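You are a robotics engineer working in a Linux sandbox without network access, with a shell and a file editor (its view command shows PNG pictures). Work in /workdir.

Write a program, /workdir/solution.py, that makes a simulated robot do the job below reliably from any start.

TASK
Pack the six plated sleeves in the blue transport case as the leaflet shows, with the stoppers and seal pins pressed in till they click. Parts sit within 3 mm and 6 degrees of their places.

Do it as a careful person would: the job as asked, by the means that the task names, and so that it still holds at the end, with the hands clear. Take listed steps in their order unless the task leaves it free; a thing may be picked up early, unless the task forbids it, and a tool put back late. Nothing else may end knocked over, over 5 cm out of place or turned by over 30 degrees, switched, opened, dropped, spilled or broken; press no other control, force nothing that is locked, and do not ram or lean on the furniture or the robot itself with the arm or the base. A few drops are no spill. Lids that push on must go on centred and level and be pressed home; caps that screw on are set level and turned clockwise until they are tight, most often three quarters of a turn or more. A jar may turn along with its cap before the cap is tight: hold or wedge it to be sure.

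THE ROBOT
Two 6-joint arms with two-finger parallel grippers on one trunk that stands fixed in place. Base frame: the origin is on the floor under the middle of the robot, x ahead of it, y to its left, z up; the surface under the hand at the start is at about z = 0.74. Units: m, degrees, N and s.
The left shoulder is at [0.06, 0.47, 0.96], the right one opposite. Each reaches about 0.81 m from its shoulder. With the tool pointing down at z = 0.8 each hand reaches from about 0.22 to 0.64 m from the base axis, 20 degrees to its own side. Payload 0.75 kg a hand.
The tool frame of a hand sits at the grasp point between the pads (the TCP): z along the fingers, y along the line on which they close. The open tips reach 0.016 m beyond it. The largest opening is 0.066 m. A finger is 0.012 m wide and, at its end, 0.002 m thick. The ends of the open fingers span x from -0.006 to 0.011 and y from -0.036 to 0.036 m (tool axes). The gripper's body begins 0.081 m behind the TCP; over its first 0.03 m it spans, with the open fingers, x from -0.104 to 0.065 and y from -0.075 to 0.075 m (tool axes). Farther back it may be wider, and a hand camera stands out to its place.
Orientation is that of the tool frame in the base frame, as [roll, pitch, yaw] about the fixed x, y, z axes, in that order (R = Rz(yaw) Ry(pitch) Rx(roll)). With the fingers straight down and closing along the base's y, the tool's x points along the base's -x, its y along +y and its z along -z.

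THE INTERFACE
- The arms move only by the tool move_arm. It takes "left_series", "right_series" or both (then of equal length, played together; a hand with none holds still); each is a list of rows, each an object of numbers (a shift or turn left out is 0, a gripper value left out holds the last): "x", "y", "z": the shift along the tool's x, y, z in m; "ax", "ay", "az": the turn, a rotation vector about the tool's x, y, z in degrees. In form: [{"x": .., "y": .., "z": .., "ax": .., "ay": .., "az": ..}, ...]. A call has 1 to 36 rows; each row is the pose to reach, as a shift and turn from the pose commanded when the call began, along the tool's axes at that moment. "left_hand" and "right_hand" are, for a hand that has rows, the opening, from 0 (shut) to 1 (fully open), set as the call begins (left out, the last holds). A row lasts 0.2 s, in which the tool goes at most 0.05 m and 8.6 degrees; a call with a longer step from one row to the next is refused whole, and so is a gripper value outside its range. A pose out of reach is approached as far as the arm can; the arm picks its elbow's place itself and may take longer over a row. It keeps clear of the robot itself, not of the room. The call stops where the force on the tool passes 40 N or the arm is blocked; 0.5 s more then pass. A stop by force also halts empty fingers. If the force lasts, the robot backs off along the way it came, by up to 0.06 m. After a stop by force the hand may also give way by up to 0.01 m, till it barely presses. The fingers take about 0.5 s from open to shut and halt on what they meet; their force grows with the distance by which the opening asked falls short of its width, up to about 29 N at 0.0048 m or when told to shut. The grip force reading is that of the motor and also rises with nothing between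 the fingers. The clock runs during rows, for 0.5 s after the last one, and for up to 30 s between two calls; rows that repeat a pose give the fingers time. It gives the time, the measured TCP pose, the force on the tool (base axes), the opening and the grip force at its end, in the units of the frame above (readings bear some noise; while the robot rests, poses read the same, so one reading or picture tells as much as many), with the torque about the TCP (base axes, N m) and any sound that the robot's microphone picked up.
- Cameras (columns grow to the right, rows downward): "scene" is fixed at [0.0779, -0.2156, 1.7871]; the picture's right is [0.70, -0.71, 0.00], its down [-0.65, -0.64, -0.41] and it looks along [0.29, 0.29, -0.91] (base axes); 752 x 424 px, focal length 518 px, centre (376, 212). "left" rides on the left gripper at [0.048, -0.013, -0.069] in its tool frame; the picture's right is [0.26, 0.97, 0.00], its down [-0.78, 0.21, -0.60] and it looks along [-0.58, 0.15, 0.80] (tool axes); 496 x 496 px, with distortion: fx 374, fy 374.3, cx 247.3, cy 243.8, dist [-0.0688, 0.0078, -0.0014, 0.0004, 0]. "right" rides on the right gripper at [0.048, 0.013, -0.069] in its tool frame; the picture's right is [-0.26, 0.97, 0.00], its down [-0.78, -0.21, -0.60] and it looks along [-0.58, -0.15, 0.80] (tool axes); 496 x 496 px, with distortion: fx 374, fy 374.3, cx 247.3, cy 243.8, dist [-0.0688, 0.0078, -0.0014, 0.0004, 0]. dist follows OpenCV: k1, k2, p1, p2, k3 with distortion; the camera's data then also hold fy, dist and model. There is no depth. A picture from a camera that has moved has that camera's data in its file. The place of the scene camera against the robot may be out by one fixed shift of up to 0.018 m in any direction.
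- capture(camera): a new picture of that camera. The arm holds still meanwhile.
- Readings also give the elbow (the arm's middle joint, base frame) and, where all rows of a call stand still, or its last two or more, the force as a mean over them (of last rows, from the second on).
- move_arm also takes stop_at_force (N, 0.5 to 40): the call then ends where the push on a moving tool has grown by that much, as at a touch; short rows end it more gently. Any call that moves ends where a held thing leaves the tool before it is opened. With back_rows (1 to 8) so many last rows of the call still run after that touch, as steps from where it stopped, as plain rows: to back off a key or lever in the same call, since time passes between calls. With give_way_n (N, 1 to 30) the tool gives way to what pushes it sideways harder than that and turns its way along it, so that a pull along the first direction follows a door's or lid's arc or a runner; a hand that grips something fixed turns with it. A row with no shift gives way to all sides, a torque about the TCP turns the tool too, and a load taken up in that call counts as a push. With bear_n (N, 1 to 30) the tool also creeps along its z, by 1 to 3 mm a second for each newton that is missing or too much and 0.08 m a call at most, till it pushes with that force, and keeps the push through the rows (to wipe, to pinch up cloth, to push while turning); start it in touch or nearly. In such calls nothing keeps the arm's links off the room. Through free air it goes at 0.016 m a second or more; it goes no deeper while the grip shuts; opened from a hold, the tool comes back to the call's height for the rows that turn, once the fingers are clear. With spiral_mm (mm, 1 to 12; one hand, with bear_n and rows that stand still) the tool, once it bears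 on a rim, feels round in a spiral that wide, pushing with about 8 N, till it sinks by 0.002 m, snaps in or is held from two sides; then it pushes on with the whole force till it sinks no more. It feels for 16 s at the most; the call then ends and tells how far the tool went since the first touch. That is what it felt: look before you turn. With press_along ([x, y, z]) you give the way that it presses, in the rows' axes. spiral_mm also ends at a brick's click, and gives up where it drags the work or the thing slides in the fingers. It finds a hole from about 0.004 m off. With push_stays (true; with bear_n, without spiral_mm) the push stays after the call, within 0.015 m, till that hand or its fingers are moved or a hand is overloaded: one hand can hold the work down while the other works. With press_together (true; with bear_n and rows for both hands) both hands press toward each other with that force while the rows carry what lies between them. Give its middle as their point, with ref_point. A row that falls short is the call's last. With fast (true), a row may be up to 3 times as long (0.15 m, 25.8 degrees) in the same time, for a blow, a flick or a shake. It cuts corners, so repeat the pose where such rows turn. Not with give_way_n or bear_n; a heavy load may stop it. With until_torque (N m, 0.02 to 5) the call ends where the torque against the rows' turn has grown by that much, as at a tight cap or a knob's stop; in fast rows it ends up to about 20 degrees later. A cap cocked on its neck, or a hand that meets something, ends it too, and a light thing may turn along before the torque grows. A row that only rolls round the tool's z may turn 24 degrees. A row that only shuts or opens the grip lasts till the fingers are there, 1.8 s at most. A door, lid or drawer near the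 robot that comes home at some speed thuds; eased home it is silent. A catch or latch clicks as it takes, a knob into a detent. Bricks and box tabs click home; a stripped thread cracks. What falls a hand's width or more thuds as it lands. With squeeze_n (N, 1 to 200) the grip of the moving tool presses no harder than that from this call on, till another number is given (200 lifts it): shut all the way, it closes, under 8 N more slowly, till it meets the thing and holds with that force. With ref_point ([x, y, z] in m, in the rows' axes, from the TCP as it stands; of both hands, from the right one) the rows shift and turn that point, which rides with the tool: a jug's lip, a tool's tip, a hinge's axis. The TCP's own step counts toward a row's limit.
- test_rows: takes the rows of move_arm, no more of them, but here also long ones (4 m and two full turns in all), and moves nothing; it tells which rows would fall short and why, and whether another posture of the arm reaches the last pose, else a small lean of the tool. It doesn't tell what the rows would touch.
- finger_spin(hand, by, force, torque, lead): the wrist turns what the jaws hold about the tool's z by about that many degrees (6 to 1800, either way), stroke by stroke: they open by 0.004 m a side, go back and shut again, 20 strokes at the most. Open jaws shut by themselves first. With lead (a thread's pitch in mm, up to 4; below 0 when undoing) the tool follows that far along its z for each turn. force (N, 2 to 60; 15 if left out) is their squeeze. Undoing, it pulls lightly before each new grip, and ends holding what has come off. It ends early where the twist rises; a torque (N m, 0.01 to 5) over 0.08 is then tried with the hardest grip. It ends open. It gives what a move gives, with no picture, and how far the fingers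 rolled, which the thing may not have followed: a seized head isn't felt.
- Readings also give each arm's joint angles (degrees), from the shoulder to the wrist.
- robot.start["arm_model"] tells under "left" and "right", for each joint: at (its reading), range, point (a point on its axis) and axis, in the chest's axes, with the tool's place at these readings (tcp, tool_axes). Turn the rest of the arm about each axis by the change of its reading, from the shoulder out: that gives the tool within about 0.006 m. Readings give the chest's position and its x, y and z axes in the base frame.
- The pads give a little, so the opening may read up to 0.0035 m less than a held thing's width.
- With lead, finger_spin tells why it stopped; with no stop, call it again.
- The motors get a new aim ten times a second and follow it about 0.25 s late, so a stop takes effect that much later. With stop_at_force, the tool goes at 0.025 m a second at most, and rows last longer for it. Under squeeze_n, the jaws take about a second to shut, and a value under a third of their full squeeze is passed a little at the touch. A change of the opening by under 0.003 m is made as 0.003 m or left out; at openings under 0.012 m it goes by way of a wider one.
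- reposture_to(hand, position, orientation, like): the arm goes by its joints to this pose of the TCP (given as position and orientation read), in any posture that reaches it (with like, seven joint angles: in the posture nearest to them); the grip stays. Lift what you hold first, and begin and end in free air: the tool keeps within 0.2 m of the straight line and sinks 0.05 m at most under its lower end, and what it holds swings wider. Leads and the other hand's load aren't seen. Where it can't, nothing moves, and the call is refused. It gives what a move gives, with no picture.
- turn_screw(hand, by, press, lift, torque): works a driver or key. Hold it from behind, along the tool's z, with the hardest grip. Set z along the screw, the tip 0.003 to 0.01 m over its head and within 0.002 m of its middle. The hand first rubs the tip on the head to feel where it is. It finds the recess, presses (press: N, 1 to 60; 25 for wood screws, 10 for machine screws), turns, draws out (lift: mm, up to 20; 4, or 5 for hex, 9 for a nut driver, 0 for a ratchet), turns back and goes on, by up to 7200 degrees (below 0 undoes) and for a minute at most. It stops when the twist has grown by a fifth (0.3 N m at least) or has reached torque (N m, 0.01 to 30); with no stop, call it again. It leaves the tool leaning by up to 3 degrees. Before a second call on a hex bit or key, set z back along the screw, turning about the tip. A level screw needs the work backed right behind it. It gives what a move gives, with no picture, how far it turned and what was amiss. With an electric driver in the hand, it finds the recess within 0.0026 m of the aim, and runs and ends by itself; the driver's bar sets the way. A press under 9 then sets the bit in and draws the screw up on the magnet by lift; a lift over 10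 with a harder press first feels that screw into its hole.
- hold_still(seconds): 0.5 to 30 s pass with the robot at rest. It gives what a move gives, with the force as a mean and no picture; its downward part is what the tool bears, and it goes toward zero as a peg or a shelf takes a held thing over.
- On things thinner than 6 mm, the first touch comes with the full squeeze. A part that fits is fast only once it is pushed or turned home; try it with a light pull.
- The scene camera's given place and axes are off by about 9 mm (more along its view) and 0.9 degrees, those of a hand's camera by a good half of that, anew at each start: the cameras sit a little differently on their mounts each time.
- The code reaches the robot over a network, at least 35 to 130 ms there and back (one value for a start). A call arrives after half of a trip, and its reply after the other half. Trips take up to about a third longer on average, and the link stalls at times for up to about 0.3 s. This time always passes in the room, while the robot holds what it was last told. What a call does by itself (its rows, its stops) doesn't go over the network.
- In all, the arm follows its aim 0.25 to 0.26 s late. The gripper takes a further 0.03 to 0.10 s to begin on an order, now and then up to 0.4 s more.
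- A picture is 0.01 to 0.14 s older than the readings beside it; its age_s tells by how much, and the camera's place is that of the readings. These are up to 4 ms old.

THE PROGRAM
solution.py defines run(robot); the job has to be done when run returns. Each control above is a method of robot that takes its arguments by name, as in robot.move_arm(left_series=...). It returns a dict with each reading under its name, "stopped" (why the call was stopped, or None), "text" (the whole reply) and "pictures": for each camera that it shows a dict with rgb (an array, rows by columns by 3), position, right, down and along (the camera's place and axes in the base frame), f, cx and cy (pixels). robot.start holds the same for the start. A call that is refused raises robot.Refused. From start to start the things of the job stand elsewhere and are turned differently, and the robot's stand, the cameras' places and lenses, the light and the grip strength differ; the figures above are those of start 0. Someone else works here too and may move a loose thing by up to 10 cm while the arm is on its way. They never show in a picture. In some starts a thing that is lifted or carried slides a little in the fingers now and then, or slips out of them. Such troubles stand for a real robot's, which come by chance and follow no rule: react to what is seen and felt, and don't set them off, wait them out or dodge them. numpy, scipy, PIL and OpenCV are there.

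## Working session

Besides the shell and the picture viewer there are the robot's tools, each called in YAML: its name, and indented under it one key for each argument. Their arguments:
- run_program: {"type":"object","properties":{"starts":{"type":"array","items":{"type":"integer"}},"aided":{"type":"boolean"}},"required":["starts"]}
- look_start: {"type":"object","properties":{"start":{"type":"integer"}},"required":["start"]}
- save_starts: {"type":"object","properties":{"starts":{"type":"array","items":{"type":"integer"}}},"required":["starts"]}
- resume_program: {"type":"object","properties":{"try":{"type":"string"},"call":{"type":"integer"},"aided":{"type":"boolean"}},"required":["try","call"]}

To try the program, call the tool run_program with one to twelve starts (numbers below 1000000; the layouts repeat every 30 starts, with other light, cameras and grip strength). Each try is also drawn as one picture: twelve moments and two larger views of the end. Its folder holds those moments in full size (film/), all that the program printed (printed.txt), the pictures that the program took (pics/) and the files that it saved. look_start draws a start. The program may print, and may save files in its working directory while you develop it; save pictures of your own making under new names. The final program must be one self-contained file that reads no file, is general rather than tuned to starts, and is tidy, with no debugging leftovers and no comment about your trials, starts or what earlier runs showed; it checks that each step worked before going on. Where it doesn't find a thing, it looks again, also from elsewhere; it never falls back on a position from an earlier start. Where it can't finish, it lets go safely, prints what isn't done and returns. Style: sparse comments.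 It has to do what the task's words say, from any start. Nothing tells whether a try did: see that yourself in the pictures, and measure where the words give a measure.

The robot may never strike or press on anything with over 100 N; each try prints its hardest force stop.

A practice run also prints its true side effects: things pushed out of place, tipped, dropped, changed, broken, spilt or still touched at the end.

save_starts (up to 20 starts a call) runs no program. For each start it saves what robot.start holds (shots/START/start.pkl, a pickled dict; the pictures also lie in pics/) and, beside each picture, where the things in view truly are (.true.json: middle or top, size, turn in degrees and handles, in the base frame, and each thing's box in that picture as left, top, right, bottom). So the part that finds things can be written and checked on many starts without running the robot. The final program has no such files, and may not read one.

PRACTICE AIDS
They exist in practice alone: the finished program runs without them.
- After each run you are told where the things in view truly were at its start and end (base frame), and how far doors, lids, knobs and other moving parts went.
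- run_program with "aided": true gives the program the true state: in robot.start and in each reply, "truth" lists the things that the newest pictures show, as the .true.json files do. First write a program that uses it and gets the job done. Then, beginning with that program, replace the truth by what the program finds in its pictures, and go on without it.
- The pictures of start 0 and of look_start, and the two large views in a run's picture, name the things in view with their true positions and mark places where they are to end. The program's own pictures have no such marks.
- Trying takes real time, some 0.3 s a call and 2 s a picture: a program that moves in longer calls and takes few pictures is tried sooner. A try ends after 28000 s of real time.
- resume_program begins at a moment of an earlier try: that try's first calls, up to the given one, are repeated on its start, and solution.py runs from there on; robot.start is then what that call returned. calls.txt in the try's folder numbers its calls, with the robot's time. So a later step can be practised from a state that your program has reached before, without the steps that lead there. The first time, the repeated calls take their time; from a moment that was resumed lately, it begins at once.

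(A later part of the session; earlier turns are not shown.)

```bash
cd /workdir && cat src/g_plan.py src/h_work.py
```

```text
# ---------------------------------------------------------------- grasps and moves

TIP = np.array([3.7, 0, 16]) * MM
FLOOR, PLUGGED = 0.004, 0.048
CARRY = 3.5
SKEWS = 0, -7, 7, -14, 14, -21, 21, -28, 28, -35, 35


class Grips:
    """Ways to hold a shape: tool poses in its frame, their costs, and the turns that leave it the same."""

    def __init__(self, ways, spins, width, opening, rise):
        x, y, z, azimuth, tilt, self.cost = np.array(ways, float).T
        self.poses = shift(x * MM, y * MM, z * MM) @ aim(azimuth, tilt) @ shift(*-TIP)
        self.spins = turn('z', np.array(spins, float))
        self.width, self.loose, self.opening, self.rise = np.array([width, width + 10, opening, rise]) * MM


def sine(degrees):
    return abs(np.sin(np.radians(degrees)))


def steepness(tilt):
    return (tilt / 40) ** 2 + 0.3 * (tilt < 0)


def across(z, beyond, tilts):
    """Grasps from the side or from below, for a round part that has fallen over."""
    return [(beyond * np.sin(np.radians(t)), 0, z, 0, t, 1) for tilt in tilts for t in (tilt, -tilt)]


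TILTS, ROUND = np.r_[-55:50:5, 47.5:61:2.5], range(0, 360, 10)
GRIPS = {
    CASE: Grips([(x, -45, 29, 0, t, steepness(t) / 2 + abs(x) / 30) for x in (-45, 0, 45) for t in TILTS if t * x > -1500 and t * x < 2100] +
                [(-67.5, y, 29, 90, t, steepness(t) / 2 + 1.5) for y in (-22, 22) for t in TILTS if -800 < t * y < 1100] +
                [(x, -45, 29, 180, t, steepness(t) / 2 + abs(x) / 30) for x in (-45, 0, 45) for t in TILTS if t * x < 1500 and t * x > -2100] +
                [(-67.5, y, 29, -90, t, steepness(t) / 2 + 1.5) for y in (-22, 22) for t in TILTS if -1100 < t * y < 800],
                (0, 180), 3, 20, 30),
    LONG: Grips([(x, 0, 24, 0, t, steepness(t) + c) for x, c in ((0, 0), (-11, 0), (-34, 0.5), (-44, 1.2), (11, 0.3)) for t in TILTS],
                (0, 180), 3, 18, 50),
    SHORT: Grips([(x, 0, 24, 0, t, steepness(t) + c) for x, c in ((-14, 0), (-20, 0.1), (14, 0.6), (20, 0.7)) for t in TILTS],
                 (0, 180), 3, 18, 50),
    SLEEVE: Grips([(0, 0, 50, 0, t, steepness(t)) for t in TILTS] + across(29, 6, (70, 90, 110)) + across(10, 3, (135,)), ROUND, 34, 50, 70),
    STOPPER: Grips([(0, 0, 15 + 4 * sine(t), 0, t, steepness(t)) for t in TILTS] + across(21.5, 2, (70, 80, 90)), ROUND, 13.4, 30, 30),
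    HOOD: Grips([(x, 0, 69 + 4 * sine(t), 0, t, steepness(t) + abs(x) / 15) for x in (0, -18) for t in TILTS], (0, 180), 16, 36, 65),
    PIN: Grips([(1.5 * np.sin(np.radians(t)), 0, 24, 0, t, abs(abs(t) - 40) / 30 + 2.5 * (-60 < t < 0)) for t in range(-140, 141, 5)],
               ROUND, 17.3, 32, 30),
}


class Move:
    """One arm takes a part with a grasp and puts it at a pose: a goal, or a spot on the way."""

    def __init__(self, arm, part, choice, skew, target, goal, cost):
        self.arm, self.part, self.choice, self.skew = arm, part, choice, skew
        self.target, self.goal, self.cost = target, goal, cost
        self.grasp = GRIPS[part.shape].spins[choice[1]] @ GRIPS[part.shape].poses[choice[0]]
        self.opening = opening(part.shape, skew)

    def reach(self, where):
        """The pose of the tool for taking the part from a pose."""
        return skewed(where @ self.grasp, self.skew)


def skewed(T, degrees):
    return about(apply(T, TIP), degrees) @ T if degrees else T


def opening(shape, skew):
    return min(GRIPS[shape].opening + abs(skew) * 0.0008, OPENING)


def strain(arm, T, width, rise, terrain):
    """How awkward each tool pose is; infinite if it is out of reach or in collision."""
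    cost = np.full(T.shape[:-2], np.inf)
    ok = (T[..., 2, 2] < -0.45) & (arm.headroom(T) > 0)
    q = arm.joints(T[ok])
    reached = (arm.slack(q) > 2) & (arm.slack(arm.joints(shift(z=rise) @ T[ok])) > 0)
    ok[ok], q = reached, q[reached]
    cost[ok] = (np.array([np.inf, 1.5, 0.5, 0.15, 0])[terrain.hand_room(T[ok], width)]
                + (np.maximum(78 - q[:, 2], 0) / 24) ** 2 + (np.maximum(q[:, 1] - 52, 0) / 12) ** 2
                + (np.maximum(32 - q[:, 4], 0) / 14) ** 2 + (q[:, 3] / 70) ** 2 + (q[:, 5] / 150) ** 2
                + (np.maximum(0.025 - arm.headroom(T[ok]), 0) / 0.02) ** 2)
    return cost


def holds(arm, shape, states, terrain, width, skew=0):
    """For each pose of a shape and each grasp: the least cost, and the spin that gives it."""
    grips = GRIPS[shape]
    T = np.asarray(states)[:, None, None] @ grips.spins @ grips.poses[:, None]
    level = abs(T[..., 2, 1]) < 0.12
    cost = np.full(level.shape, np.inf)
    cost[level] = strain(arm, skewed(T[level], skew), width, grips.rise, terrain)
    return cost.min(2), cost.argmin(2)


def pickups(arm, part, terrain):
    """For each grasp: the least cost of taking a part, the spin and the skew.

    Fingers that first close askew turn the part into line, which helps where no square grasp is in reach.
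    """
    shape, tables = part.shape, []
    skews = np.array(SKEWS if shape in (HOOD, PIN) else [0])
    for skew in skews:
        cost, spin = holds(arm, shape, [part.pose], terrain, opening(shape, skew), skew)
        if skew:
            swept = shift(z=0.003) @ about(part.centre, [skew / 2, skew]) @ part.pose
            cost += 3 + abs(skew) / 8 + 4 * (terrain.room(swept, skin(shape)).min() < 2)
        tables.append((cost[0], spin[0]))
    cost, spin = np.swapaxes(tables, 0, 1)
    best = cost.argmin(0), np.arange(cost.shape[1])
    return cost[best], spin[best].astype(int), skews[best[0]]


def free_spots(shape, rests, terrain, number, keep_off=None):
    """Resting poses with room around them, spread over the middle of the table."""
    x, y, k = grid(np.arange(0.29, 0.6, 0.02), np.arange(-0.4, 0.41, 0.02), range(len(rests)))
    order = np.argsort(np.hypot(x - 0.38, y / 2) + np.random.default_rng(0).uniform(0, 0.15, len(x)))[:4000]
    T = on_table(x[order], y[order]) @ np.array(rests)[k[order]]
    T = T[terrain.bears(T, skin(shape, 0.03))]
    for ground in (terrain, keep_off) if keep_off else (terrain,):
        T = T[ground.room(shift(z=0.002) @ T, skin(shape)) == len(MARGINS)]
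    return list(T[:number])


def plan(arms, part, goals, terrain, relays=True):
    """The first move of the cheapest way to bring a part to one of the goals."""
    shape, grips = part.shape, GRIPS[part.shape]
    arms = [arm for arm in arms if arm.load in (None, part)]
    picks = [pickups(arm, part, terrain) for arm in arms]
    chance, best = np.random.default_rng(part.failures), None
    states, ends = [part.pose, *goals], slice(1, len(goals) + 1)
    for rests in [[], *filter(None, (shape.rests, part.fallen and shape.falls) if relays else ())]:
        states += free_spots(shape, rests, terrain, 60) if rests else []
        tables = [holds(arm, shape, states, terrain, grips.opening) for arm in arms]
        for arm, (cost, spin), pick in zip(arms, tables, picks):
            cost[0], spin[0] = pick[:2]
            cost[ends], spin[ends] = holds(arm, shape, goals, terrain, grips.loose)
            cost += chance.uniform(0, 0.4 * min(part.failures, 4), cost.shape)
            if any(other.load for other in arms):
                cost[0] = np.inf
            if arm.load:
                cost[0, arm.choice[0]], spin[0] = 0, arm.choice[1]
        queue, done = [(0, 0, ())], set()
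        while queue:
            total, i, first = heapq.heappop(queue)
            if 0 < i <= len(goals):
                a, g, j = first
                taken, put = tables[a][1][[0, j], g]
                target = states[j] @ grips.spins[put] @ inv(grips.spins[taken])
                best = Move(arms[a], part, (g, taken), picks[a][2][g], target, j - 1 if j <= len(goals) else None, total)
                break
            if i in done:
                continue
            done.add(i)
            for a, (cost, _) in enumerate(tables):
                legs = cost[i] + cost + grips.cost + CARRY
                for j in np.flatnonzero(np.isfinite(legs.min(1))):
                    heapq.heappush(queue, (total + legs[j].min(), j, first or (a, legs[j].argmin(), j)))
        if best and best.cost < 2 * CARRY + 1:
            break
    return best


def seats(shape):
    """Where the parts of a shape belong, in the frame of the case."""
    cells = [shift(x, y, FLOOR) for x in (-0.045, 0, 0.045) for y in (-0.0225, 0.0225)]
    return {LONG: [shift(z=FLOOR)], SHORT: [shift(x, 0, FLOOR) @ turn('z', 90) for x in (-0.0225, 0.0225)],
            SLEEVE: cells, STOPPER: [cell @ shift(z=PLUGGED) for cell in cells], HOOD: [shift(z=0.02)],
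            PIN: [shift(x, 0, 0.0087) for x in (-0.097, 0.097)]}[shape]


# ---------------------------------------------------------------- handling parts

UNCLICKED = {STOPPER: 0.002, PIN: 0.011}
ENTRY = {SLEEVE: 0.036, STOPPER: 0.0105, HOOD: 0.058, PIN: 0.015}


def slid(part, where):
    """The pose of a part with the place and heading of a measured pose."""
    moved = where @ inv(part.pose)
    return shift(*apply(moved, part.centre)[:2]) @ turn('z', yaw_of(moved)) @ shift(*-part.centre[:2]) @ part.pose


def spiral(k, pitch):
    """The k-th of a series of shifts that fill a widening disc evenly."""
    return shift(*apply(turn('z', 137.5 * k), [pitch * np.sqrt(k), 0, 0]))


class Handler(Scene):
    """Takes parts up and puts them down, by sight."""

    def looks(self, part):
        """The shape by which a part shows best, and the parts that may hide it."""
        if part is self.case and self.packed(HOOD):
            return CLOSED, self.others(part, *self.packed(HOOD))
        if part.shape is SLEEVE and part.holder:
            return BORE, self.others(part)
        return part.shape, self.others(part)

    def measure(self, part, view, where):
        shape, others = self.looks(part)
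        spun = 0.01 if part.shape in SMALL and abs(where[2, 2]) > 0.9 else 3
        lean = 1.2 if shape in DIVIDERS else 0.4
        fit = Fit(shape, where, [view], others, shift(*apply(where, shape.centre)),
                  spread((4, 4, 1.5), (lean, lean, spun)), (24, 12, 6, 3, 3), spread(0, 0))
        dbg('   measure', view.n, shape.name, fit.hits, fit.sought, pr(twist(fit.change)), 'sd', np.sqrt(np.diag(fit.doubt))[:3] * 1e3)
        return fit

    def locate(self, part, view):
        """The pose of a part as this view has it, so that the arm's errors there cancel."""
        if view is None:
            return part.pose
        where = self.locate(part.holder, view) @ part.place if part.holder else part.pose
        fit = self.measure(part, view, where)
        if fit.absent:
            raise Lost(part)
        if fit.hits < 14 or fit.share < 0.5:
            return where
        part.pose = slid(part, fit.pose)
        return fit.pose

    def check_grasp(self, arm, view):
        part, frame = arm.load, arm.tool() @ shift(*TIP)
        doubt = spread((1.5, 0.4, 1.5), 0.15 if part.shape is HOOD else (1.5, 4, 1.5))
        same, near, far = (Fit(part.shape, part.pose, [view], self.others(part), frame, doubt * scale, reaches, spread(0, 0))
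                           for scale, reaches in ((0.05, (4, 3)), (1, (16, 8, 4, 3)), (9, (40, 24, 12, 6, 3))))
        best = same
        for fit, least in ((near, 2), (far, 7)):
            if fit.hits - 0.3 * fit.sought > best.hits - 0.22 * best.sought + least:
                best = fit
        dbg('   in hand', view.n, part.shape.name, [(f.hits, f.sought) for f in (same, near, far)], pr(twist(best.change)), 'w', arm.width)
        # Little of the clear hood shows, so only a plain slip counts.
        if best.hits > 20 and not (part.shape is HOOD and same.share > 0.5):
            arm.grasp, part.pose = inv(arm.tool()) @ best.pose, best.pose

    def look_at(self, arm, part, near, width=None):
        """Goes to where a part shows well, with the hand turned much as at a given pose."""
        tilt, azimuth = grid((0, -12, -24, 12), (0, -20, 20))
        turns = turn('z', azimuth) @ near @ turn('y', -tilt)
        T, shares, d = self.vantages(arm, part, turns, 0.13 + part.shape.radius * np.array([0.6, 1.2]), width or arm.width)
        if not len(T):
            return None
        away = np.degrees(norm(untwist(inv(T) @ near)[:, 3:], axis=1))
        self.travel(arm, T[np.argmax(shares - d - away / 150)], width)
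        return self.see(arm)

    def reach_for(self, move):
        """Brings the open fingers round a part; gives the part's pose as this arm sees it."""
        arm, part = move.arm, move.part
        self.locate(part, self.look_at(arm, part, move.reach(part.pose), move.opening))
        above = apply(part.pose, part.shape.corners)[:, 2].max() - apply(part.pose @ move.grasp, TIP)[2] + 0.016
        self.travel(arm, shift(z=above) @ move.reach(part.pose), move.opening)
        seen = self.locate(part, self.see(arm))
        T = move.reach(seen)
        arm.settle(shift(z=above - 0.007) @ T, TIP, (1.2, 1.2, 2.5), 1.2, 4)
        arm.line(shift(z=0.001) @ T, 0.006)
        if arm.height(T, TIP) > 0.007:
            raise Lost(part)
        arm.settle(T, TIP, (0.8, 0.8, 1), 1, 5)
        return seen

    @staticmethod
    def close_on(move, seen):
        arm, part, T = move.arm, move.part, seen @ move.grasp
        arm.grip(0)
        dbg('   gripped', arm.width, pr(inv(T @ shift(*TIP)) @ arm.tool() @ shift(*TIP)), 'q', arm.q)
        if abs(arm.width - GRIPS[part.shape].width) > 0.004 or arm.width < SHUT:
            arm.grip(move.opening)
            raise Lost(part)
        # The pads centre the part between them and square it up; the rest of the offset stays.
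        offset = untwist(shift(*-TIP) @ inv(arm.tool()) @ T @ shift(*TIP)) * [1, 0, 1, 0, 1, 0]
        arm.grasp = shift(*TIP) @ twist(offset) @ shift(*-TIP) @ inv(move.grasp)
        arm.load, arm.choice = part, move.choice
        part.holder, part.place = None, arm.tool() @ arm.grasp

    @staticmethod
    def square_up(move, seen):
        """Shuts the fingers askew on a part and lets go again; one that wedges instead of turning is lifted as it is."""
        arm, part = move.arm, move.part
        arm.grip(0)
        dbg('   squared', arm.width, 'skew', move.skew, 'q', arm.q)
        if arm.width > GRIPS[part.shape].width + 0.002:
            arm.load, arm.choice, arm.grasp = part, move.choice, inv(arm.tool()) @ seen
            raise Stuck(f'the {part.shape.name} sits askew in the hand')
        part.pose = about(apply(part.pose @ move.grasp, TIP), move.skew) @ part.pose
        arm.grip(GRIPS[part.shape].opening)
        arm.line(shift(z=0.035) @ arm.tool(), 0.006, learn=False)

    def take(self, move):
        arm, seen = move.arm, self.reach_for(move)
        if move.skew:
            return self.square_up(move, seen)
        self.close_on(move, seen)
        arm.line(shift(z=0.03) @ arm.tool(), 0.006)
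        self.check_grasp(arm, self.see(arm))

    def drag(self, move, place, foot=0):
        """Shifts a part a little, barely lifted, to a place; what it stands on lies foot below it."""
        arm, part, holder = move.arm, move.part, move.part.holder
        seen = self.reach_for(move)
        target = seen @ inv(part.place) @ place
        self.close_on(move, seen)
        self.bring(arm, shift(z=0.004) @ seen)
        self.bring(arm, shift(z=0.003) @ target, learn=False)
        arm.settle(shift(z=0.002) @ target @ inv(arm.grasp), apply(arm.grasp, [0, 0, -foot]), (0.4, 0.4, 1), 0.6)
        self.release(arm, holder)

    def line_up(self, move, offset, guide=None):
        """Holds the load at an offset from its target; gives the target as this arm sees it on the guiding part."""
        arm, target = move.arm, move.target
        seat, planned = guide and inv(guide.pose) @ target, target @ move.grasp
        self.travel(arm, target @ offset @ inv(arm.grasp))
        for _ in range(3):
            view = self.see(arm)
            self.check_grasp(arm, view)
            if guide:
                target = self.locate(guide, view) @ seat
                move.target = guide.pose @ seat
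            if move.part.shape in SMALL:
                target = target @ turn('z', yaw_of(inv(target) @ planned @ arm.grasp))
            off = untwist(inv(target @ offset) @ arm.load.pose)
            dbg('   off', pr(twist(off)))
            if norm(off[:2]) < 0.003 and norm(off[3:]) < 0.04:
                break
            self.hold_at(arm, target @ offset, tries=3)
        return target

    @staticmethod
    def hold_at(arm, where, **options):
        arm.settle(where @ inv(arm.grasp), arm.grasp[:3, 3], **options)

    @staticmethod
    def bring(arm, where, **options):
        arm.line(where @ inv(arm.grasp), 0.005, **options)
        dbg('    bring', pr(inv(where) @ arm.tool() @ arm.grasp), 'Fz', arm.force[2])

    @staticmethod
    def lower(arm, where, **options):
        return arm.lower(where @ inv(arm.grasp), arm.grasp[:3, 3], **options)

    @staticmethod
    def release(arm, holder=None):
        part, arm.load = arm.load, None
        part.holder = holder
        part.pose = arm.tool() @ arm.grasp
        arm.grip(GRIPS[part.shape].loose)
        arm.line(shift(z=0.035) @ arm.tool(), 0.006, learn=False)

    def set_down(self, move):
        arm = move.arm
        target = self.line_up(move, inv(move.target) @ shift(z=0.016) @ move.target)
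        self.bring(arm, shift(z=0.005) @ target)
        self.hold_at(arm, shift(z=0.004) @ target, mm=(1.5, 1.5, 2), degrees=1.2, tries=4)
        left = self.lower(arm, target)
        if left > 0.005 + 0.1 * move.part.shape.radius:
            raise Trouble(f'something lies under the {move.part.shape.name}')
        if left > 0.003:
            self.bring(arm, target, learn=False)
        self.release(arm)
        move.part.pose = target

    def slot_in(self, move):
        """A divider goes in with one corner first, which then feels for the wall."""
        arm, half = move.arm, move.part.shape.corners[:, 0].max()
        side = -np.sign((move.target @ inv(arm.grasp) @ arm.mount - move.target)[:3, 3] @ move.target[:3, 0])

        def leaning(inward, z, rise=0.007):
            return shift(side * (half - inward), 0, z) @ turn('y', side * np.degrees(rise / 2 / half)) @ shift(-side * half)

        target = self.line_up(move, leaning(0.0025, 0.048), self.case)
        self.hold_at(arm, target @ leaning(0.0025, 0.04), degrees=0.6)
        self.bring(arm, target @ leaning(0.0025, 0.0335), wiggle=False)
        self.bring(arm, target @ leaning(-0.0015, 0.033), learn=False, wiggle=False)
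        self.bring(arm, target @ leaning(-0.002, 0.0325, 0), learn=False, wiggle=False)
        self.hold_at(arm, target @ leaning(-0.001, 0.0325, 0), mm=(0.7, 0.7, 1.2), tries=3)
        left = self.lower(arm, target @ leaning(-0.0015, -0.001, 0))
        # Once between its guides, a divider that binds is pushed on; pulled back, it would lift the case.
        if 0.004 < left < 0.03:
            left = self.lower(arm, target @ shift(z=-0.001), force=16)
        if left > 0.004:
            raise Trouble(f'the {move.part.shape.name} does not slide in')

    def stand_in(self, move):
        arm = move.arm
        target = self.line_up(move, shift(z=ENTRY[SLEEVE] + 0.013), self.case)
        self.hold_at(arm, shift(z=ENTRY[SLEEVE] + 0.005) @ target, mm=(0.8, 0.8, 2))
        if self.lower(arm, shift(z=ENTRY[SLEEVE] - 0.006) @ target) > 0.003:
            raise Trouble('the sleeve does not enter its cell')
        self.bring(arm, shift(z=0.005) @ target)
        if arm.height(target @ inv(arm.grasp), arm.grasp[:3, 3]) > 0.011:
            raise Trouble('something lies in the cell')
        self.hold_at(arm, shift(z=0.002) @ target)

    def press_in(self, move):
        """After each miss it looks again and aims a little aside, since the parts are too light to feel along."""
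        arm, part = move.arm, move.part
        inside, pitch = (0.005, 0.0005) if part.shape is STOPPER else (0.0142, 0.0011)
        guide = self.case if part.shape is PIN else min(self.packed(SLEEVE), key=lambda s: norm((s.pose - move.target)[:2, 3]))
        arm.snaps = 0
        for k in 5 * (part.failures % 3) + np.arange(5):
            target = self.line_up(move, shift(z=ENTRY[part.shape] + 0.013), guide)
            # A push drifts away from the shoulder.
            inward = apply(turn('z', self.facing(arm, target[:3, 3])), [-0.0005, 0, 0])
            target = shift(*inward) @ spiral(k, pitch) @ target
            self.hold_at(arm, shift(z=ENTRY[part.shape] + 0.003) @ target)
            left = self.lower(arm, shift(z=0.002) @ target) + 0.002
            dbg('   HOP', part.shape.name, k, '%.1f' % (left * 1e3))
            if left < inside:
                arm.press(arm.grasp[:3, 3], left + 0.005)
            if arm.snaps:
                return
        raise Trouble(f'the {part.shape.name} does not click in')

    def cover(self, move):
        """The hood is seated only if it stops at the right height; where it stands on the rim, it is tried a little aside."""
        arm = move.arm
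        target = self.line_up(move, shift(z=ENTRY[HOOD] + 0.013))
        self.hold_at(arm, shift(z=ENTRY[HOOD] + 0.004) @ target, mm=(1, 1, 2))
        for k in range(10 if self.lower(arm, shift(z=0.027) @ target) < 0.004 else 0):
            aside = target @ spiral(k, 0.0014)
            self.hold_at(arm, shift(z=0.025) @ aside, degrees=(0.6, 0.6, 0.35))
            left = self.lower(arm, shift(z=-0.008) @ aside) - 0.008
            if 0.003 < left < 0.014:
                left = self.lower(arm, shift(z=-0.008) @ aside, force=12) - 0.008
            dbg('   HOP hood', k, '%.1f' % (left * 1e3))
            if abs(left) < 0.005:
                return
            if left < 0:
                break
        raise Stuck('the hood does not slide on')
```

```bash
cd /workdir && cat src/i_job.py src/dev.py src/e10.py mk.sh st.sh
```

```text
# ---------------------------------------------------------------- arranging the table

AREA = Shape('area', None, [box(100, 100, (0, 30))])
ZONE = Shape('zone', None, [box(135, 75, (0, 50))])


class Arranger(Handler):
    """Finds lost parts, and moves things to where the arms can work on them."""

    home = None

    def open_seats(self, shape):
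        places = [part.place for part in self.packed(shape)]
        wanted = [shift(z=PLUGGED) @ part.place for part in self.packed(SLEEVE)] if shape is STOPPER else seats(shape)
        return [seat for seat in wanted if all(norm((seat - place)[:2, 3]) > 0.015 for place in places)]

    def next_shape(self):
        return next((shape for shape in ORDER if len(self.packed(shape)) < WANTED[shape]), None)

    def nearest_arm(self, point):
        return min(self.arms, key=lambda arm: norm(arm.shoulder - point))

    def confirm(self, part, views):
        """Whether a view shows a part about where it is thought to be."""
        for view in views:
            fit = self.measure(part, view, part.pose)
            if fit.hits > 15 and fit.share > 0.6:
                part.pose = slid(part, fit.pose)
                return True
        return False

    def find_case(self, views):
        shape, others = self.looks(self.case)
        around = [part for part in others if not part.holder]

        def verify(_, where):
            fit = self.settled_fit(shape, where, views, around)
            return fit if fit and fit.hits > 90 and fit.share > 0.5 else None

        fit, yaw = max(search(shape, views, around, verify), key=lambda fit: fit.merit, default=None), yaw_of(self.case.pose)
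        if fit:
            self.case.pose = on_table(*fit.pose[:2, 3], yaw + wrap(yaw_of(fit.pose) - yaw, 180))
        return fit

    def find_fallen_in(self, shape, views):
        """A part that slipped over its seat may have gone in; one that has to click still counts as loose."""
        for seat in self.open_seats(shape) if shape is self.next_shape() else ():
            part = Part(shape, shift(z=UNCLICKED.get(shape, 0)) @ seat, self.case)
            if self.lacking(shape) and self.confirm(part, views):
                self.parts.append(Part(shape, part.pose) if shape in UNCLICKED else part)

    def seek(self, shape, point, part=None):
        """Looks from several sides round a point, then all over the table; first of all where a doubted part was."""
        self.parts.append(UNSEEN)
        try:
            views = list(self.tour(self.nearest_arm(point), Part(AREA, on_table(*point[:2])), 3, (0.26, 0.3, 0.34)))
            if part and self.confirm(part, views):
                return
            stale = [part] if shape is not CASE else []
            if shape in (RACK, *DIVIDERS):
                stale += [other for other in self.all(RACK) + self.loose(LONG) + self.loose(SHORT) if other not in self.held()]
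            self.parts = [other for other in self.parts if other not in stale]
            for swing in (None, 0, 30, -30):
                views = views if swing is None else self.overview(swing)
                if shape is CASE and self.find_case(views):
                    return
                if shape is not CASE:
                    self.find_fallen_in(shape, views)
                    self.take_stock(views)
                    if not any(map(self.lacking, [shape] + [other.shape for other in stale if other])):
                        return
            raise Missing(f'the {shape.name} is nowhere to be seen')
        finally:
            self.parts.remove(UNSEEN)
            dbg('   sought', shape.name, point, '->', [(p.centre, lean_of(p.pose)) for p in self.loose(shape)])

    def stages(self, where, without=()):
        """Each step to come, with its goals and its terrain, were the case at a pose."""
        inside = [Part(CASE, where)]
        for k, shape in enumerate(ORDER):
            goals = [where @ seat for seat in seats(shape)]
            if len(self.packed(shape)) < len(goals):
                around = [part for part in self.others(self.case, *without) if not part.holder and part.shape not in ORDER[:k + 1]]
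                yield shape, goals, Terrain([STAND] + around + inside)
            inside += [Part(shape, goal) for goal in goals]

    def efforts(self, shape, poses, terrain, width):
        return np.array([holds(arm, shape, poses, terrain, width)[0] for arm in self.arms])

    def workload(self, where, covered=(), limit=np.inf):
        """How awkward the rest of the job is with the case at a pose, and which parts it would cover or shut in."""
        total, blocked = 0, list(covered)
        for shape, goals, terrain in self.stages(where, covered):
            grips, waiting = GRIPS[shape], [part for part in self.loose(shape) if part not in covered]
            costs = self.efforts(shape, goals, terrain, grips.loose) + grips.cost
            if waiting:
                picks = self.efforts(shape, [part.pose for part in waiting], terrain, grips.opening)
                if shape in DIVIDERS and np.isfinite(picks.max(1)).any():
                    costs += picks.max(1, keepdims=True)
                blocked += [part for part, cost in zip(waiting, picks.min((0, 2))) if shape in SMALL and cost > 5]
            total += costs.min((0, 2)).max() * (2 if shape in (STOPPER, PIN) else 1)
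            if total > limit:
                return np.inf, []
        return total + 1.3 * CARRY * len(blocked), blocked

    def clearance(self, shape, poses, *without):
        """For each pose of a shape: whether fixed things leave it free, and the small parts that are in its way."""
        small = [part for kind in SMALL for part in self.loose(kind)]
        poses, points = shift(z=0.002) @ poses, skin(shape, 0.012)
        terrain, covered = self.terrain(*without, *small), [[] for _ in poses]
        free = (terrain.room(poses, points) > 2) & terrain.bears(poses, points)
        for part in small:
            for i in np.flatnonzero(free)[Terrain([part]).room(poses[free], points) < 3]:
                covered[i].append(part)
        return free, covered

    def shut_in(self, parts, where):
        """Those of the parts that no grasp reaches past the empty case at a pose."""
        terrain = Terrain([STAND, Part(CASE, where)] + self.others(self.case, *self.movable()))
        return [part for part in parts if not any(np.isfinite(pickups(arm, part, terrain)[0]).any() for arm in self.arms)]

    def best_place(self):
        """Where the case is best packed, and the small parts that have to make way."""
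        limit, blocked = self.workload(self.case.pose)
        best, trapped = (self.case.pose, blocked), self.shut_in(blocked, self.case.pose)
        dbg('  workload', limit, [p.shape.name for p in blocked], len(trapped))
        limit += 50 * len(trapped) - 1.5 * CARRY
        if limit < 6 or self.packed(LONG):
            return best
        x, y, yaw = grid(np.arange(0.4, 0.55, 0.015), np.arange(-0.18, 0.19, 0.02), range(30, 151, 15))
        places = on_table(x, y, yaw)
        free, covered = self.clearance(CASE, places, self.case)
        aside, clearing = (y / 0.12) ** 2, 1.3 * CARRY * np.array([len(parts) for parts in covered])
        rank = np.where(free, clearing + aside + ((x - 0.4) / 0.06) ** 2 + ((yaw - 90) / 50) ** 2, np.inf)
        for k, i in enumerate(np.argsort(rank)[:min(400, free.sum())]):
            if clearing[i] + aside[i] + 5 < limit and (k < 30 or limit > 18 + k / 10):
                cost, blocked = self.workload(places[i], covered[i], min(limit, 99))
                cost += aside[i] + 50 * len(self.shut_in(trapped, places[i]))
                if cost < limit and plan(self.arms, self.case, [places[i]], self.terrain(self.case, *blocked)):
                    best, limit = (places[i], blocked), cost
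        dbg('  better', best[0][:2, 3], yaw_of(best[0]), [p.shape.name for p in best[1]], limit)
        return best

    def handy_spots(self, part, where):
        """Free spots from which a part will be easy to pack, with the case at a pose."""
        shape, grips = part.shape, GRIPS[part.shape]
        spots = free_spots(shape, shape.rests, self.terrain(part), 100, Terrain([Part(ZONE, where), Part(ZONE, on_table(*part.centre[:2]))]))
        for goals, terrain in (stage[1:] for stage in self.stages(where) if stage[0] is shape and spots):
            costs = self.efforts(shape, spots, terrain, grips.opening)
            costs += np.minimum(self.efforts(shape, goals, terrain, grips.loose).min(1, keepdims=True) + grips.cost, 8)
            spots = [spots[i] for i in np.argsort(costs.min((0, 2)))[:25]]
        return spots

    def carry(self, part, goals):
        """Brings a part to one of some spots on the table; tells whether there was a way."""
        for _ in range(10 if goals else 0):
            move = plan(self.arms, part, goals, self.terrain(part))
            if move is None:
                break
            dbg('   carry', part.shape.name, part.centre, move.arm.side, 'cost %.1f' % move.cost, 'skew', move.skew, 'to', move.target[:2, 3], move.goal)
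            try:
                if not move.arm.load:
                    self.take(move)
                    continue
                self.set_down(move)
            except Trouble:
                part.failures += 1
                raise
            if move.goal is not None:
                return True
        return False

    def set_aside(self, part, where):
        for _ in range(3):
            spots = self.handy_spots(part, where)
            if self.carry(part, spots):
                return True
            if not spots or self.held() or not self.unblock(part, spots, where):
                break
        return False

    def movable(self):
        return [part for shape in (*SMALL, HOOD) for part in self.loose(shape)]

    def unblock(self, part, goals, where):
        """Moves one of the neighbours that shut in a part or its goals."""
        around = sorted((other for other in self.movable() if other is not part),
                        key=lambda other: min(norm(other.centre - point) for point in (part.centre, goals[0][:3, 3])))[:8]
        if not plan(self.arms, part, goals, self.terrain(part, *around)):
            return False
        for other in around[::-1]:
            if plan(self.arms, part, goals, self.terrain(part, *(rest for rest in around if rest is not other))):
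                around.remove(other)
        dbg('  unblock', part.shape.name, [p.shape.name for p in around])
        return any(self.carry(other, self.handy_spots(other, where)) for other in around)

    def make_room(self):
        where, blocked = self.best_place()
        waiting = [part for part in blocked if not self.set_aside(part, where)]
        if norm(where - self.case.pose) > 0.01 and self.clearance(CASE, where[None], self.case)[1] == [[]] and self.carry(self.case, [where]):
            arm = next(arm for arm in self.arms if not arm.parked)
            self.locate(self.case, self.look_at(arm, self.case, arm.tool()))
            for part in waiting:
                self.set_aside(part, where)

    def fetch_rack(self, rack):
        """Where a divider stands out of reach, draws the rack nearer by another one, though no more than a little."""
        dividers = self.loose(LONG) + self.loose(SHORT)

        def effort(motions):
            terrain = self.terrain(rack, *dividers)
            return np.max([(self.efforts(part.shape, motions @ part.pose, terrain, GRIPS[part.shape].opening)
                            + GRIPS[part.shape].cost).min((0, 2)) for part in dividers], 0)

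        now = effort(np.eye(4)[None])[0]
        dbg('  rack effort', now)
        if now < 5.5:
            return
        centre, heading = self.home = self.home or (rack.centre, yaw_of(rack.pose))
        pull, way, yaw = grid((0.018, 0.027, 0.036), range(120, 241, 15), range(-18, 19, 6))
        motions = (pose(p=centre - rack.centre + apply(turn('z', way), [1, 0, 0]) * pull[:, None])
                   @ about(rack.centre, wrap(heading - yaw_of(rack.pose), 180) + yaw))
        free, covered = self.clearance(RACK, motions @ rack.pose, rack, *dividers)
        cost = effort(motions) + (pull / 0.036) ** 2 + (yaw / 18) ** 2 + CARRY * np.array([len(parts) for parts in covered])
        i = np.argmin(np.where(free, cost, np.inf))
        dbg('  better rack', pull[i], way[i], yaw[i], cost[i], len(covered[i]))
        if free[i] and cost[i] < now and all(self.set_aside(part, self.case.pose) for part in covered[i]):
            moves = [plan(self.arms, part, [motions[i] @ part.pose], self.terrain(rack, *dividers)) for part in dividers]
            if any(moves):
                move = min(filter(None, moves), key=lambda move: move.cost)
                self.drag(move, motions[i] @ move.part.pose)
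                self.seek(RACK, apply(motions[i], rack.centre))


# ---------------------------------------------------------------- the job

class Packer(Arranger):
    def inspect(self, part, views):
        """Checks that a part sits in the case, and measures where."""
        part.place = shift(*part.place[:2, 3], seats(part.shape)[0][2, 3]) @ turn('z', yaw_of(part.place))
        cases = [self.locate(self.case, view) for view in views]
        fits = [self.measure(part, view, case @ part.place) for view, case in zip(views, cases)]
        seen = [inv(case) @ fit.pose for case, fit in zip(cases, fits) if fit.hits > 20 and fit.share > 0.5]
        if seen:
            dbg('   SEAT', *[pr(s) for s in seen])
            part.place = shift(*np.mean(seen, 0)[:2, 3], part.place[2, 3]) @ turn('z', yaw_of(seen[0]))
        elif any(fit.absent for fit in fits):
            raise Lost(part)
        for sleeve in self.packed(SLEEVE) if part.shape is STOPPER else ():
            if norm((sleeve.place - part.place)[:2, 3]) < 0.015:
                sleeve.place = shift(z=-PLUGGED) @ part.place

    def astray(self, part):
        """The shift, in the frame of the case, that would bring a packed part to the middle of its seat."""
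        return min(((seat - part.place)[:2, 3] for seat in seats(part.shape)), key=norm)

    def straighten(self):
        """The cells leave the sleeves too much play: those off the middle are shifted by their stoppers."""
        for allowed in (0.0014, 0.0017, 0.002, 0.0023, np.inf):
            views = list(self.tour(self.nearest_arm(self.case.centre), self.case, 2, (0.21, 0.25)))
            for part in self.packed(STOPPER):
                self.inspect(part, views)
            crooked = [part for part in self.packed(STOPPER) if norm(self.astray(part)) > allowed]
            dbg('  AUDIT', [round(norm(self.astray(part)) * 1e3, 1) for part in self.packed(STOPPER)])
            truth(self, 'stopper')
            if not crooked:
                return
            for part in crooked:
                place = shift(*self.astray(part)) @ part.place
                move = plan(self.arms, part, [self.case.pose @ place], self.terrain(part), relays=False)
                if move:
                    self.drag(move, place, PLUGGED)
                    self.inspect(part, [self.see(move.arm)])

    def prepare(self, shape):
        for rack in self.all(RACK) if shape in DIVIDERS else ():
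            self.fetch_rack(rack)
        if shape is HOOD:
            self.straighten()
        self.make_room()

    def advance(self, shape):
        """Takes up the next part of a shape, or puts the one in hand where it goes."""
        goals = [self.case.pose @ seat for seat in self.open_seats(shape)]
        held = self.held()
        parts = held or self.loose(shape)
        moves = [plan(self.arms, part, goals, self.terrain(part)) for part in parts]
        if not any(moves):
            if not held and any(self.unblock(part, goals, self.case.pose) for part in parts):
                return
            raise Stuck(f'there is no way to pack the {shape.name}')
        move = min(filter(None, moves), key=lambda move: move.cost)
        dbg('  ', move.arm.side, move.part.centre, 'goal', move.goal, 'cost %.1f' % move.cost, 'skew', move.skew, 'grasp', pr(move.grasp @ shift(*TIP))[:3], 'tilt %.0f' % (180 - lean_of(move.grasp)))
        try:
            if not held:
                if shape is HOOD and move.goal is not None and not move.skew:
                    self.locate(self.case, self.look_at(move.arm, self.case, move.target @ move.grasp, OPENING))
                    self.travel(move.arm, shift(z=ENTRY[HOOD]) @ move.target @ move.grasp, OPENING)
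                    self.locate(self.case, self.see(move.arm))
                self.take(move)
            elif move.goal is None:
                self.set_down(move)
            else:
                {LONG: self.slot_in, SHORT: self.slot_in, SLEEVE: self.stand_in, STOPPER: self.press_in,
                 HOOD: self.cover, PIN: self.press_in}[shape](move)
                self.release(move.arm, self.case)
                self.inspect(move.part, [self.see(move.arm)])
                truth(self, shape.name)
        except Trouble as trouble:
            move.part.failures += 1
            if type(trouble) is Trouble and move.part.failures % 3 == 0:
                raise Stuck(str(trouble)) from trouble
            raise

    def back_off(self):
        for arm in self.arms:
            if not arm.parked and apply(arm.tool(), TIP)[2] < TABLE + 0.15:
                if not arm.load:
                    arm.grip(max(arm.width, 0.013))
                arm.follow(arm.climb(arm.tool(), 0.04 * ease(7)), learn=False)

    def recover(self, trouble):
        dbg('TROUBLE', self.robot.n, trouble)
        self.back_off()
        if isinstance(trouble, Lost):
            part = trouble.part
            if trouble.dropped and part is not self.case:
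                self.parts = [other for other in self.parts if other is not part]
            self.seek(part.shape, part.centre, part if part in self.parts and not trouble.dropped else None)
        elif isinstance(trouble, Stuck) and not any(part.fallen and self.set_aside(part, self.case.pose) for part in self.held()):
            self.put_down()

    def pack(self):
        """Works through the leaflet; gives up only after many troubles with no progress between them."""
        pending, prepared, troubles, record = None, None, 0, 0
        for _ in range(250):
            shape, held = self.next_shape(), self.held()
            if not pending and not shape:
                return
            mark(self, shape and shape.name)
            try:
                if pending:
                    prepared = None if isinstance(pending, Stuck) else prepared
                    self.recover(pending)
                    pending = None
                elif held and held[0].shape is not shape:
                    if not self.set_aside(held[0], self.case.pose):
                        self.put_down()
                elif not self.loose(shape):
                    self.seek(shape, self.case.centre)
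                elif prepared is not shape and not held:
                    self.prepare(shape)
                    prepared = shape
                else:
                    self.advance(shape)
            except (Trouble, self.robot.Refused) as trouble:
                done = sum(len(self.packed(kind)) for kind in ORDER)
                troubles = troubles * (done <= record) + (4 if isinstance(trouble, Missing) else 1)
                pending = pending if isinstance(pending, Lost) and type(trouble) is Trouble else trouble
                record = max(done, record)
                if troubles > 11:
                    raise

    def put_down(self):
        """Sets whatever is held on a free spot, just as it hangs."""
        for arm in self.arms:
            if arm.load:
                shape, hanging, terrain = arm.load.shape, arm.tool() @ arm.grasp, self.terrain()
                x, y, yaw = grid(np.arange(0.28, 0.6, 0.02), np.arange(-0.5, 0.51, 0.02), (-30, 0, 30))
                spots = on_table(x, y, yaw) @ resting(shape, pose(hanging[:3, :3]))[0]
                cost = strain(arm, spots @ inv(arm.grasp), GRIPS[shape].loose, 0.03, terrain)
                room = terrain.room(shift(z=0.002) @ spots, skin(shape)) * terrain.bears(spots, skin(shape))
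                spot = spots[np.argmin(np.minimum(cost, 99) - 30 * room)]
                self.travel(arm, shift(z=0.015) @ spot @ inv(arm.grasp))
                self.lower(arm, spot)
                self.release(arm)

    def finish(self):
        """Leaves the hands empty and clear, and tells what is not done."""
        for step in (self.back_off, self.put_down, *(functools.partial(self.park, arm) for arm in self.arms)):
            try:
                step()
            except (Trouble, self.robot.Refused) as trouble:
                print(f'While clearing the hands: {trouble}.')
        left = [f'{WANTED[shape] - len(self.packed(shape))} x {shape.name}' for shape in ORDER if len(self.packed(shape)) < WANTED[shape]]
        left += ['centring a sleeve' for part in self.packed(STOPPER) if norm(self.astray(part)) > 0.003]
        print('Not done: ' + ', '.join(left) + '.' if left else 'The case is packed and sealed.')


def run(robot):
    packer = Packer(robot)
    try:
        packer.survey()
        packer.pack()
    except (Trouble, robot.Refused) as trouble:
        print(f'Giving up: {trouble}.')
    packer.finish()

import builtins, pickle, time, traceback, io, base64
def dbg(*a):
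    with open('out.txt','a') as f: builtins.print(*a,file=f)
np.set_printoptions(precision=2,suppress=True,linewidth=220)
SHAPES={s.name:s for s in(CASE,LONG,SHORT,SLEEVE,STOPPER,HOOD,PIN,RACK,BLOCK,LEAFLET)}
class Recorder:
    def __init__(s,r,n=0): s.r=r; s.start=r.start; s.Refused=r.Refused; s.log=[('start',{},r.start,'')]; s.tag=''; s.n=n; s.marks={}; s.shots=[]; s.t0=time.time()
    def __getattr__(s,n):
        def f(**k):
            x=getattr(s.r,n)(**k); s.n+=1; s.log.append((n,k,small(x),s.n)); s.now=x.get('time_s') or vars(s).get('now')
            if n=='move_arm':
                odd=[l for l in x['text'].split('\n') if 'reach' in l or not l.startswith(('left','right','chest','time_s','stop'))]
                if x['stopped'] or odd: dbg('   [call %d]'%s.n,x['stopped'],str(odd)[:300])
            return x
        return f
def small(x):
    x=dict(x); x['pictures']={c:dict(p,rgb=cv2.imencode('.jpg',p['rgb'],[1,97,cv2.IMWRITE_JPEG_SAMPLING_FACTOR,cv2.IMWRITE_JPEG_SAMPLING_FACTOR_444])[1]) for c,p in (x.get('pictures') or {}).items()}
    return x
def freeze(o):
    def conv(x):
        if isinstance(x,Shape): return ('S',x.name)
        if isinstance(x,Recorder): return ('R',)
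        if isinstance(x,(Part,Arm)):
            k=id(x)
            if k not in table: table[k]=None; table[k]=(type(x).__name__,{a:conv(None if a=='patches' else b) for a,b in vars(x).items()})
            return ('O',k)
        if isinstance(x,np.ndarray): return ('A',x.tolist())
        if isinstance(x,(list,tuple)): return ('L',[conv(y) for y in x])
        if isinstance(x,dict): return ('D',[(conv(a),conv(b)) for a,b in x.items()])
        return ('V',x.item() if isinstance(x,np.generic) else x)
    table={}; return conv(dict(vars(o))),table
def thaw(data,robot):
    top,table=data; made={}
    def conv(x):
        t=x[0]
        if t=='S': return SHAPES[x[1]]
        if t=='R': return robot
        if t=='O':
            if x[1] not in made:
                c,d=table[x[1]]; made[x[1]]=o=object.__new__(globals()[c]); o.__dict__.update({a:conv(b) for a,b in d.items()})
            return made[x[1]]
        if t=='A': return np.array(x[1])
        if t=='L': return [conv(y) for y in x[1]]
        if t=='D': return {conv(a):conv(b) for a,b in x[1]}
        return x[1]
    o=object.__new__(Packer); o.__dict__.update(conv(top))
    for p in o.parts: p.merit=0
    return o
def mark(S,text=''):
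    S.robot.marks[S.robot.n]=freeze(S); dbg('== call',S.robot.n,'t',vars(S.robot).get('now'),'real %.0f'%(time.time()-S.robot.t0),text)
_see=Scene.see
def see(S,arm,*a,**k):
    v=_see(S,arm,*a,**k); v.n=S.robot.n
    S.robot.shots.append((S.robot.n,arm.side,freeze(S)) if UNSEEN not in S.parts else (S.robot.n,arm.side,None)); return v
Scene.see=see
def truth(S,*names):
    T=S.robot.capture(camera='scene').get('truth') or []
    T=T['things'] if isinstance(T,dict) else T
    c=[t for t in T if 'case' in t['name']]
    for t in T:
        if c and any(n in t['name'] for n in names):
            d=apply(turn('z',-c[0]['yaw']),np.array(t['centre'])-c[0]['centre'])*1e3
            if abs(d[:2]).max()<130: dbg('   TRUE',t['name'],d,t['yaw']-c[0]['yaw'],t['foot_top_z'])
def print(*a): builtins.print(*a); dbg('PRINT',*a)
def run(robot):
    r=Recorder(robot,RESUME[0] if RESUME else 0)
    try:
        if RESUME: S=thaw(pickle.loads(base64.b64decode(RESUME[1])),r)
        else: S=Packer(r)
        main(S)
    except Exception:
        dbg(traceback.format_exc()); builtins.print(traceback.format_exc().splitlines()[-1])
    finally:
def describe(S):
    for a in S.arms:
        c=a.calibration; d=untwist(a.mount)
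        dbg(a.side,'off',c[:6],'mount',d[:3]*1e3,np.degrees(d[3:]),'n',sum(s[0] is a for s in S.sightings))
    dbg('  '.join('%s(%.0f %.0f %.0f y%.0f)'%(p.shape.name,*p.centre*1e3,yaw_of(p.pose)) for p in S.parts))
def pr(T): x=untwist(T); return np.r_[x[:3]*1e3,np.degrees(x[3:])].round(1)
def main(S):
    try:
        if not RESUME: S.survey(); describe(S)
        S.pack()
    except (Trouble,S.robot.Refused) as t: print('Giving up:',t)
    S.finish(); mark(S,'end')
#!/bin/bash
# mk.sh [experiment [run call]]
cd /workdir/src; cat [a-z]_*.py ${1:+dev.py $1.py} > ../solution.py
if [ -n "$1" ]; then python3 - "$2" "$3" >> ../solution.py <<'PY'
import sys,glob,pickle,base64
if sys.argv[1]:
    a,*b=sys.argv[1].split('_')
    m=pickle.load(open(glob.glob('/workdir/runs/%03d_*%s'%(int(a),'start'+b[0] if b else ''))[0]+'/log.pkl','rb'))['marks']; n=int(sys.argv[2])
    print('RESUME=(%d,%r)'%(n,base64.b64encode(pickle.dumps(m[n],2)).decode()))
else: print('RESUME=None')
PY
fi
python3 -m py_compile ../solution.py
#!/usr/bin/env python3
import sys,glob,re,itertools
for d in sorted(glob.glob('/workdir/runs/%03d_*'%int(sys.argv[1])),key=lambda d:int(d.split('start')[1])):
    L=open(d+'/out.txt').read().split('\n'); print('--',d.split('/')[-1],'snaps',sum('heard: snap' in l for l in L),[l[:22] for l in L if l.startswith('end')])
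    L=[l.strip()[:120] for l in L if re.search(r'TROUBLE|found|left the tool|passed its|blocked|leant|s body|HOP hood [1-9]|better|thud|^[A-Za-z]*Error|PRINT|AUDIT',l)]
    for k,g in itertools.groupby(L,lambda l:re.sub(r'TROUBLE \d+','',l)):
        g=list(g); print('  ',g[0],'x%d'%len(g) if len(g)>1 else '')
```

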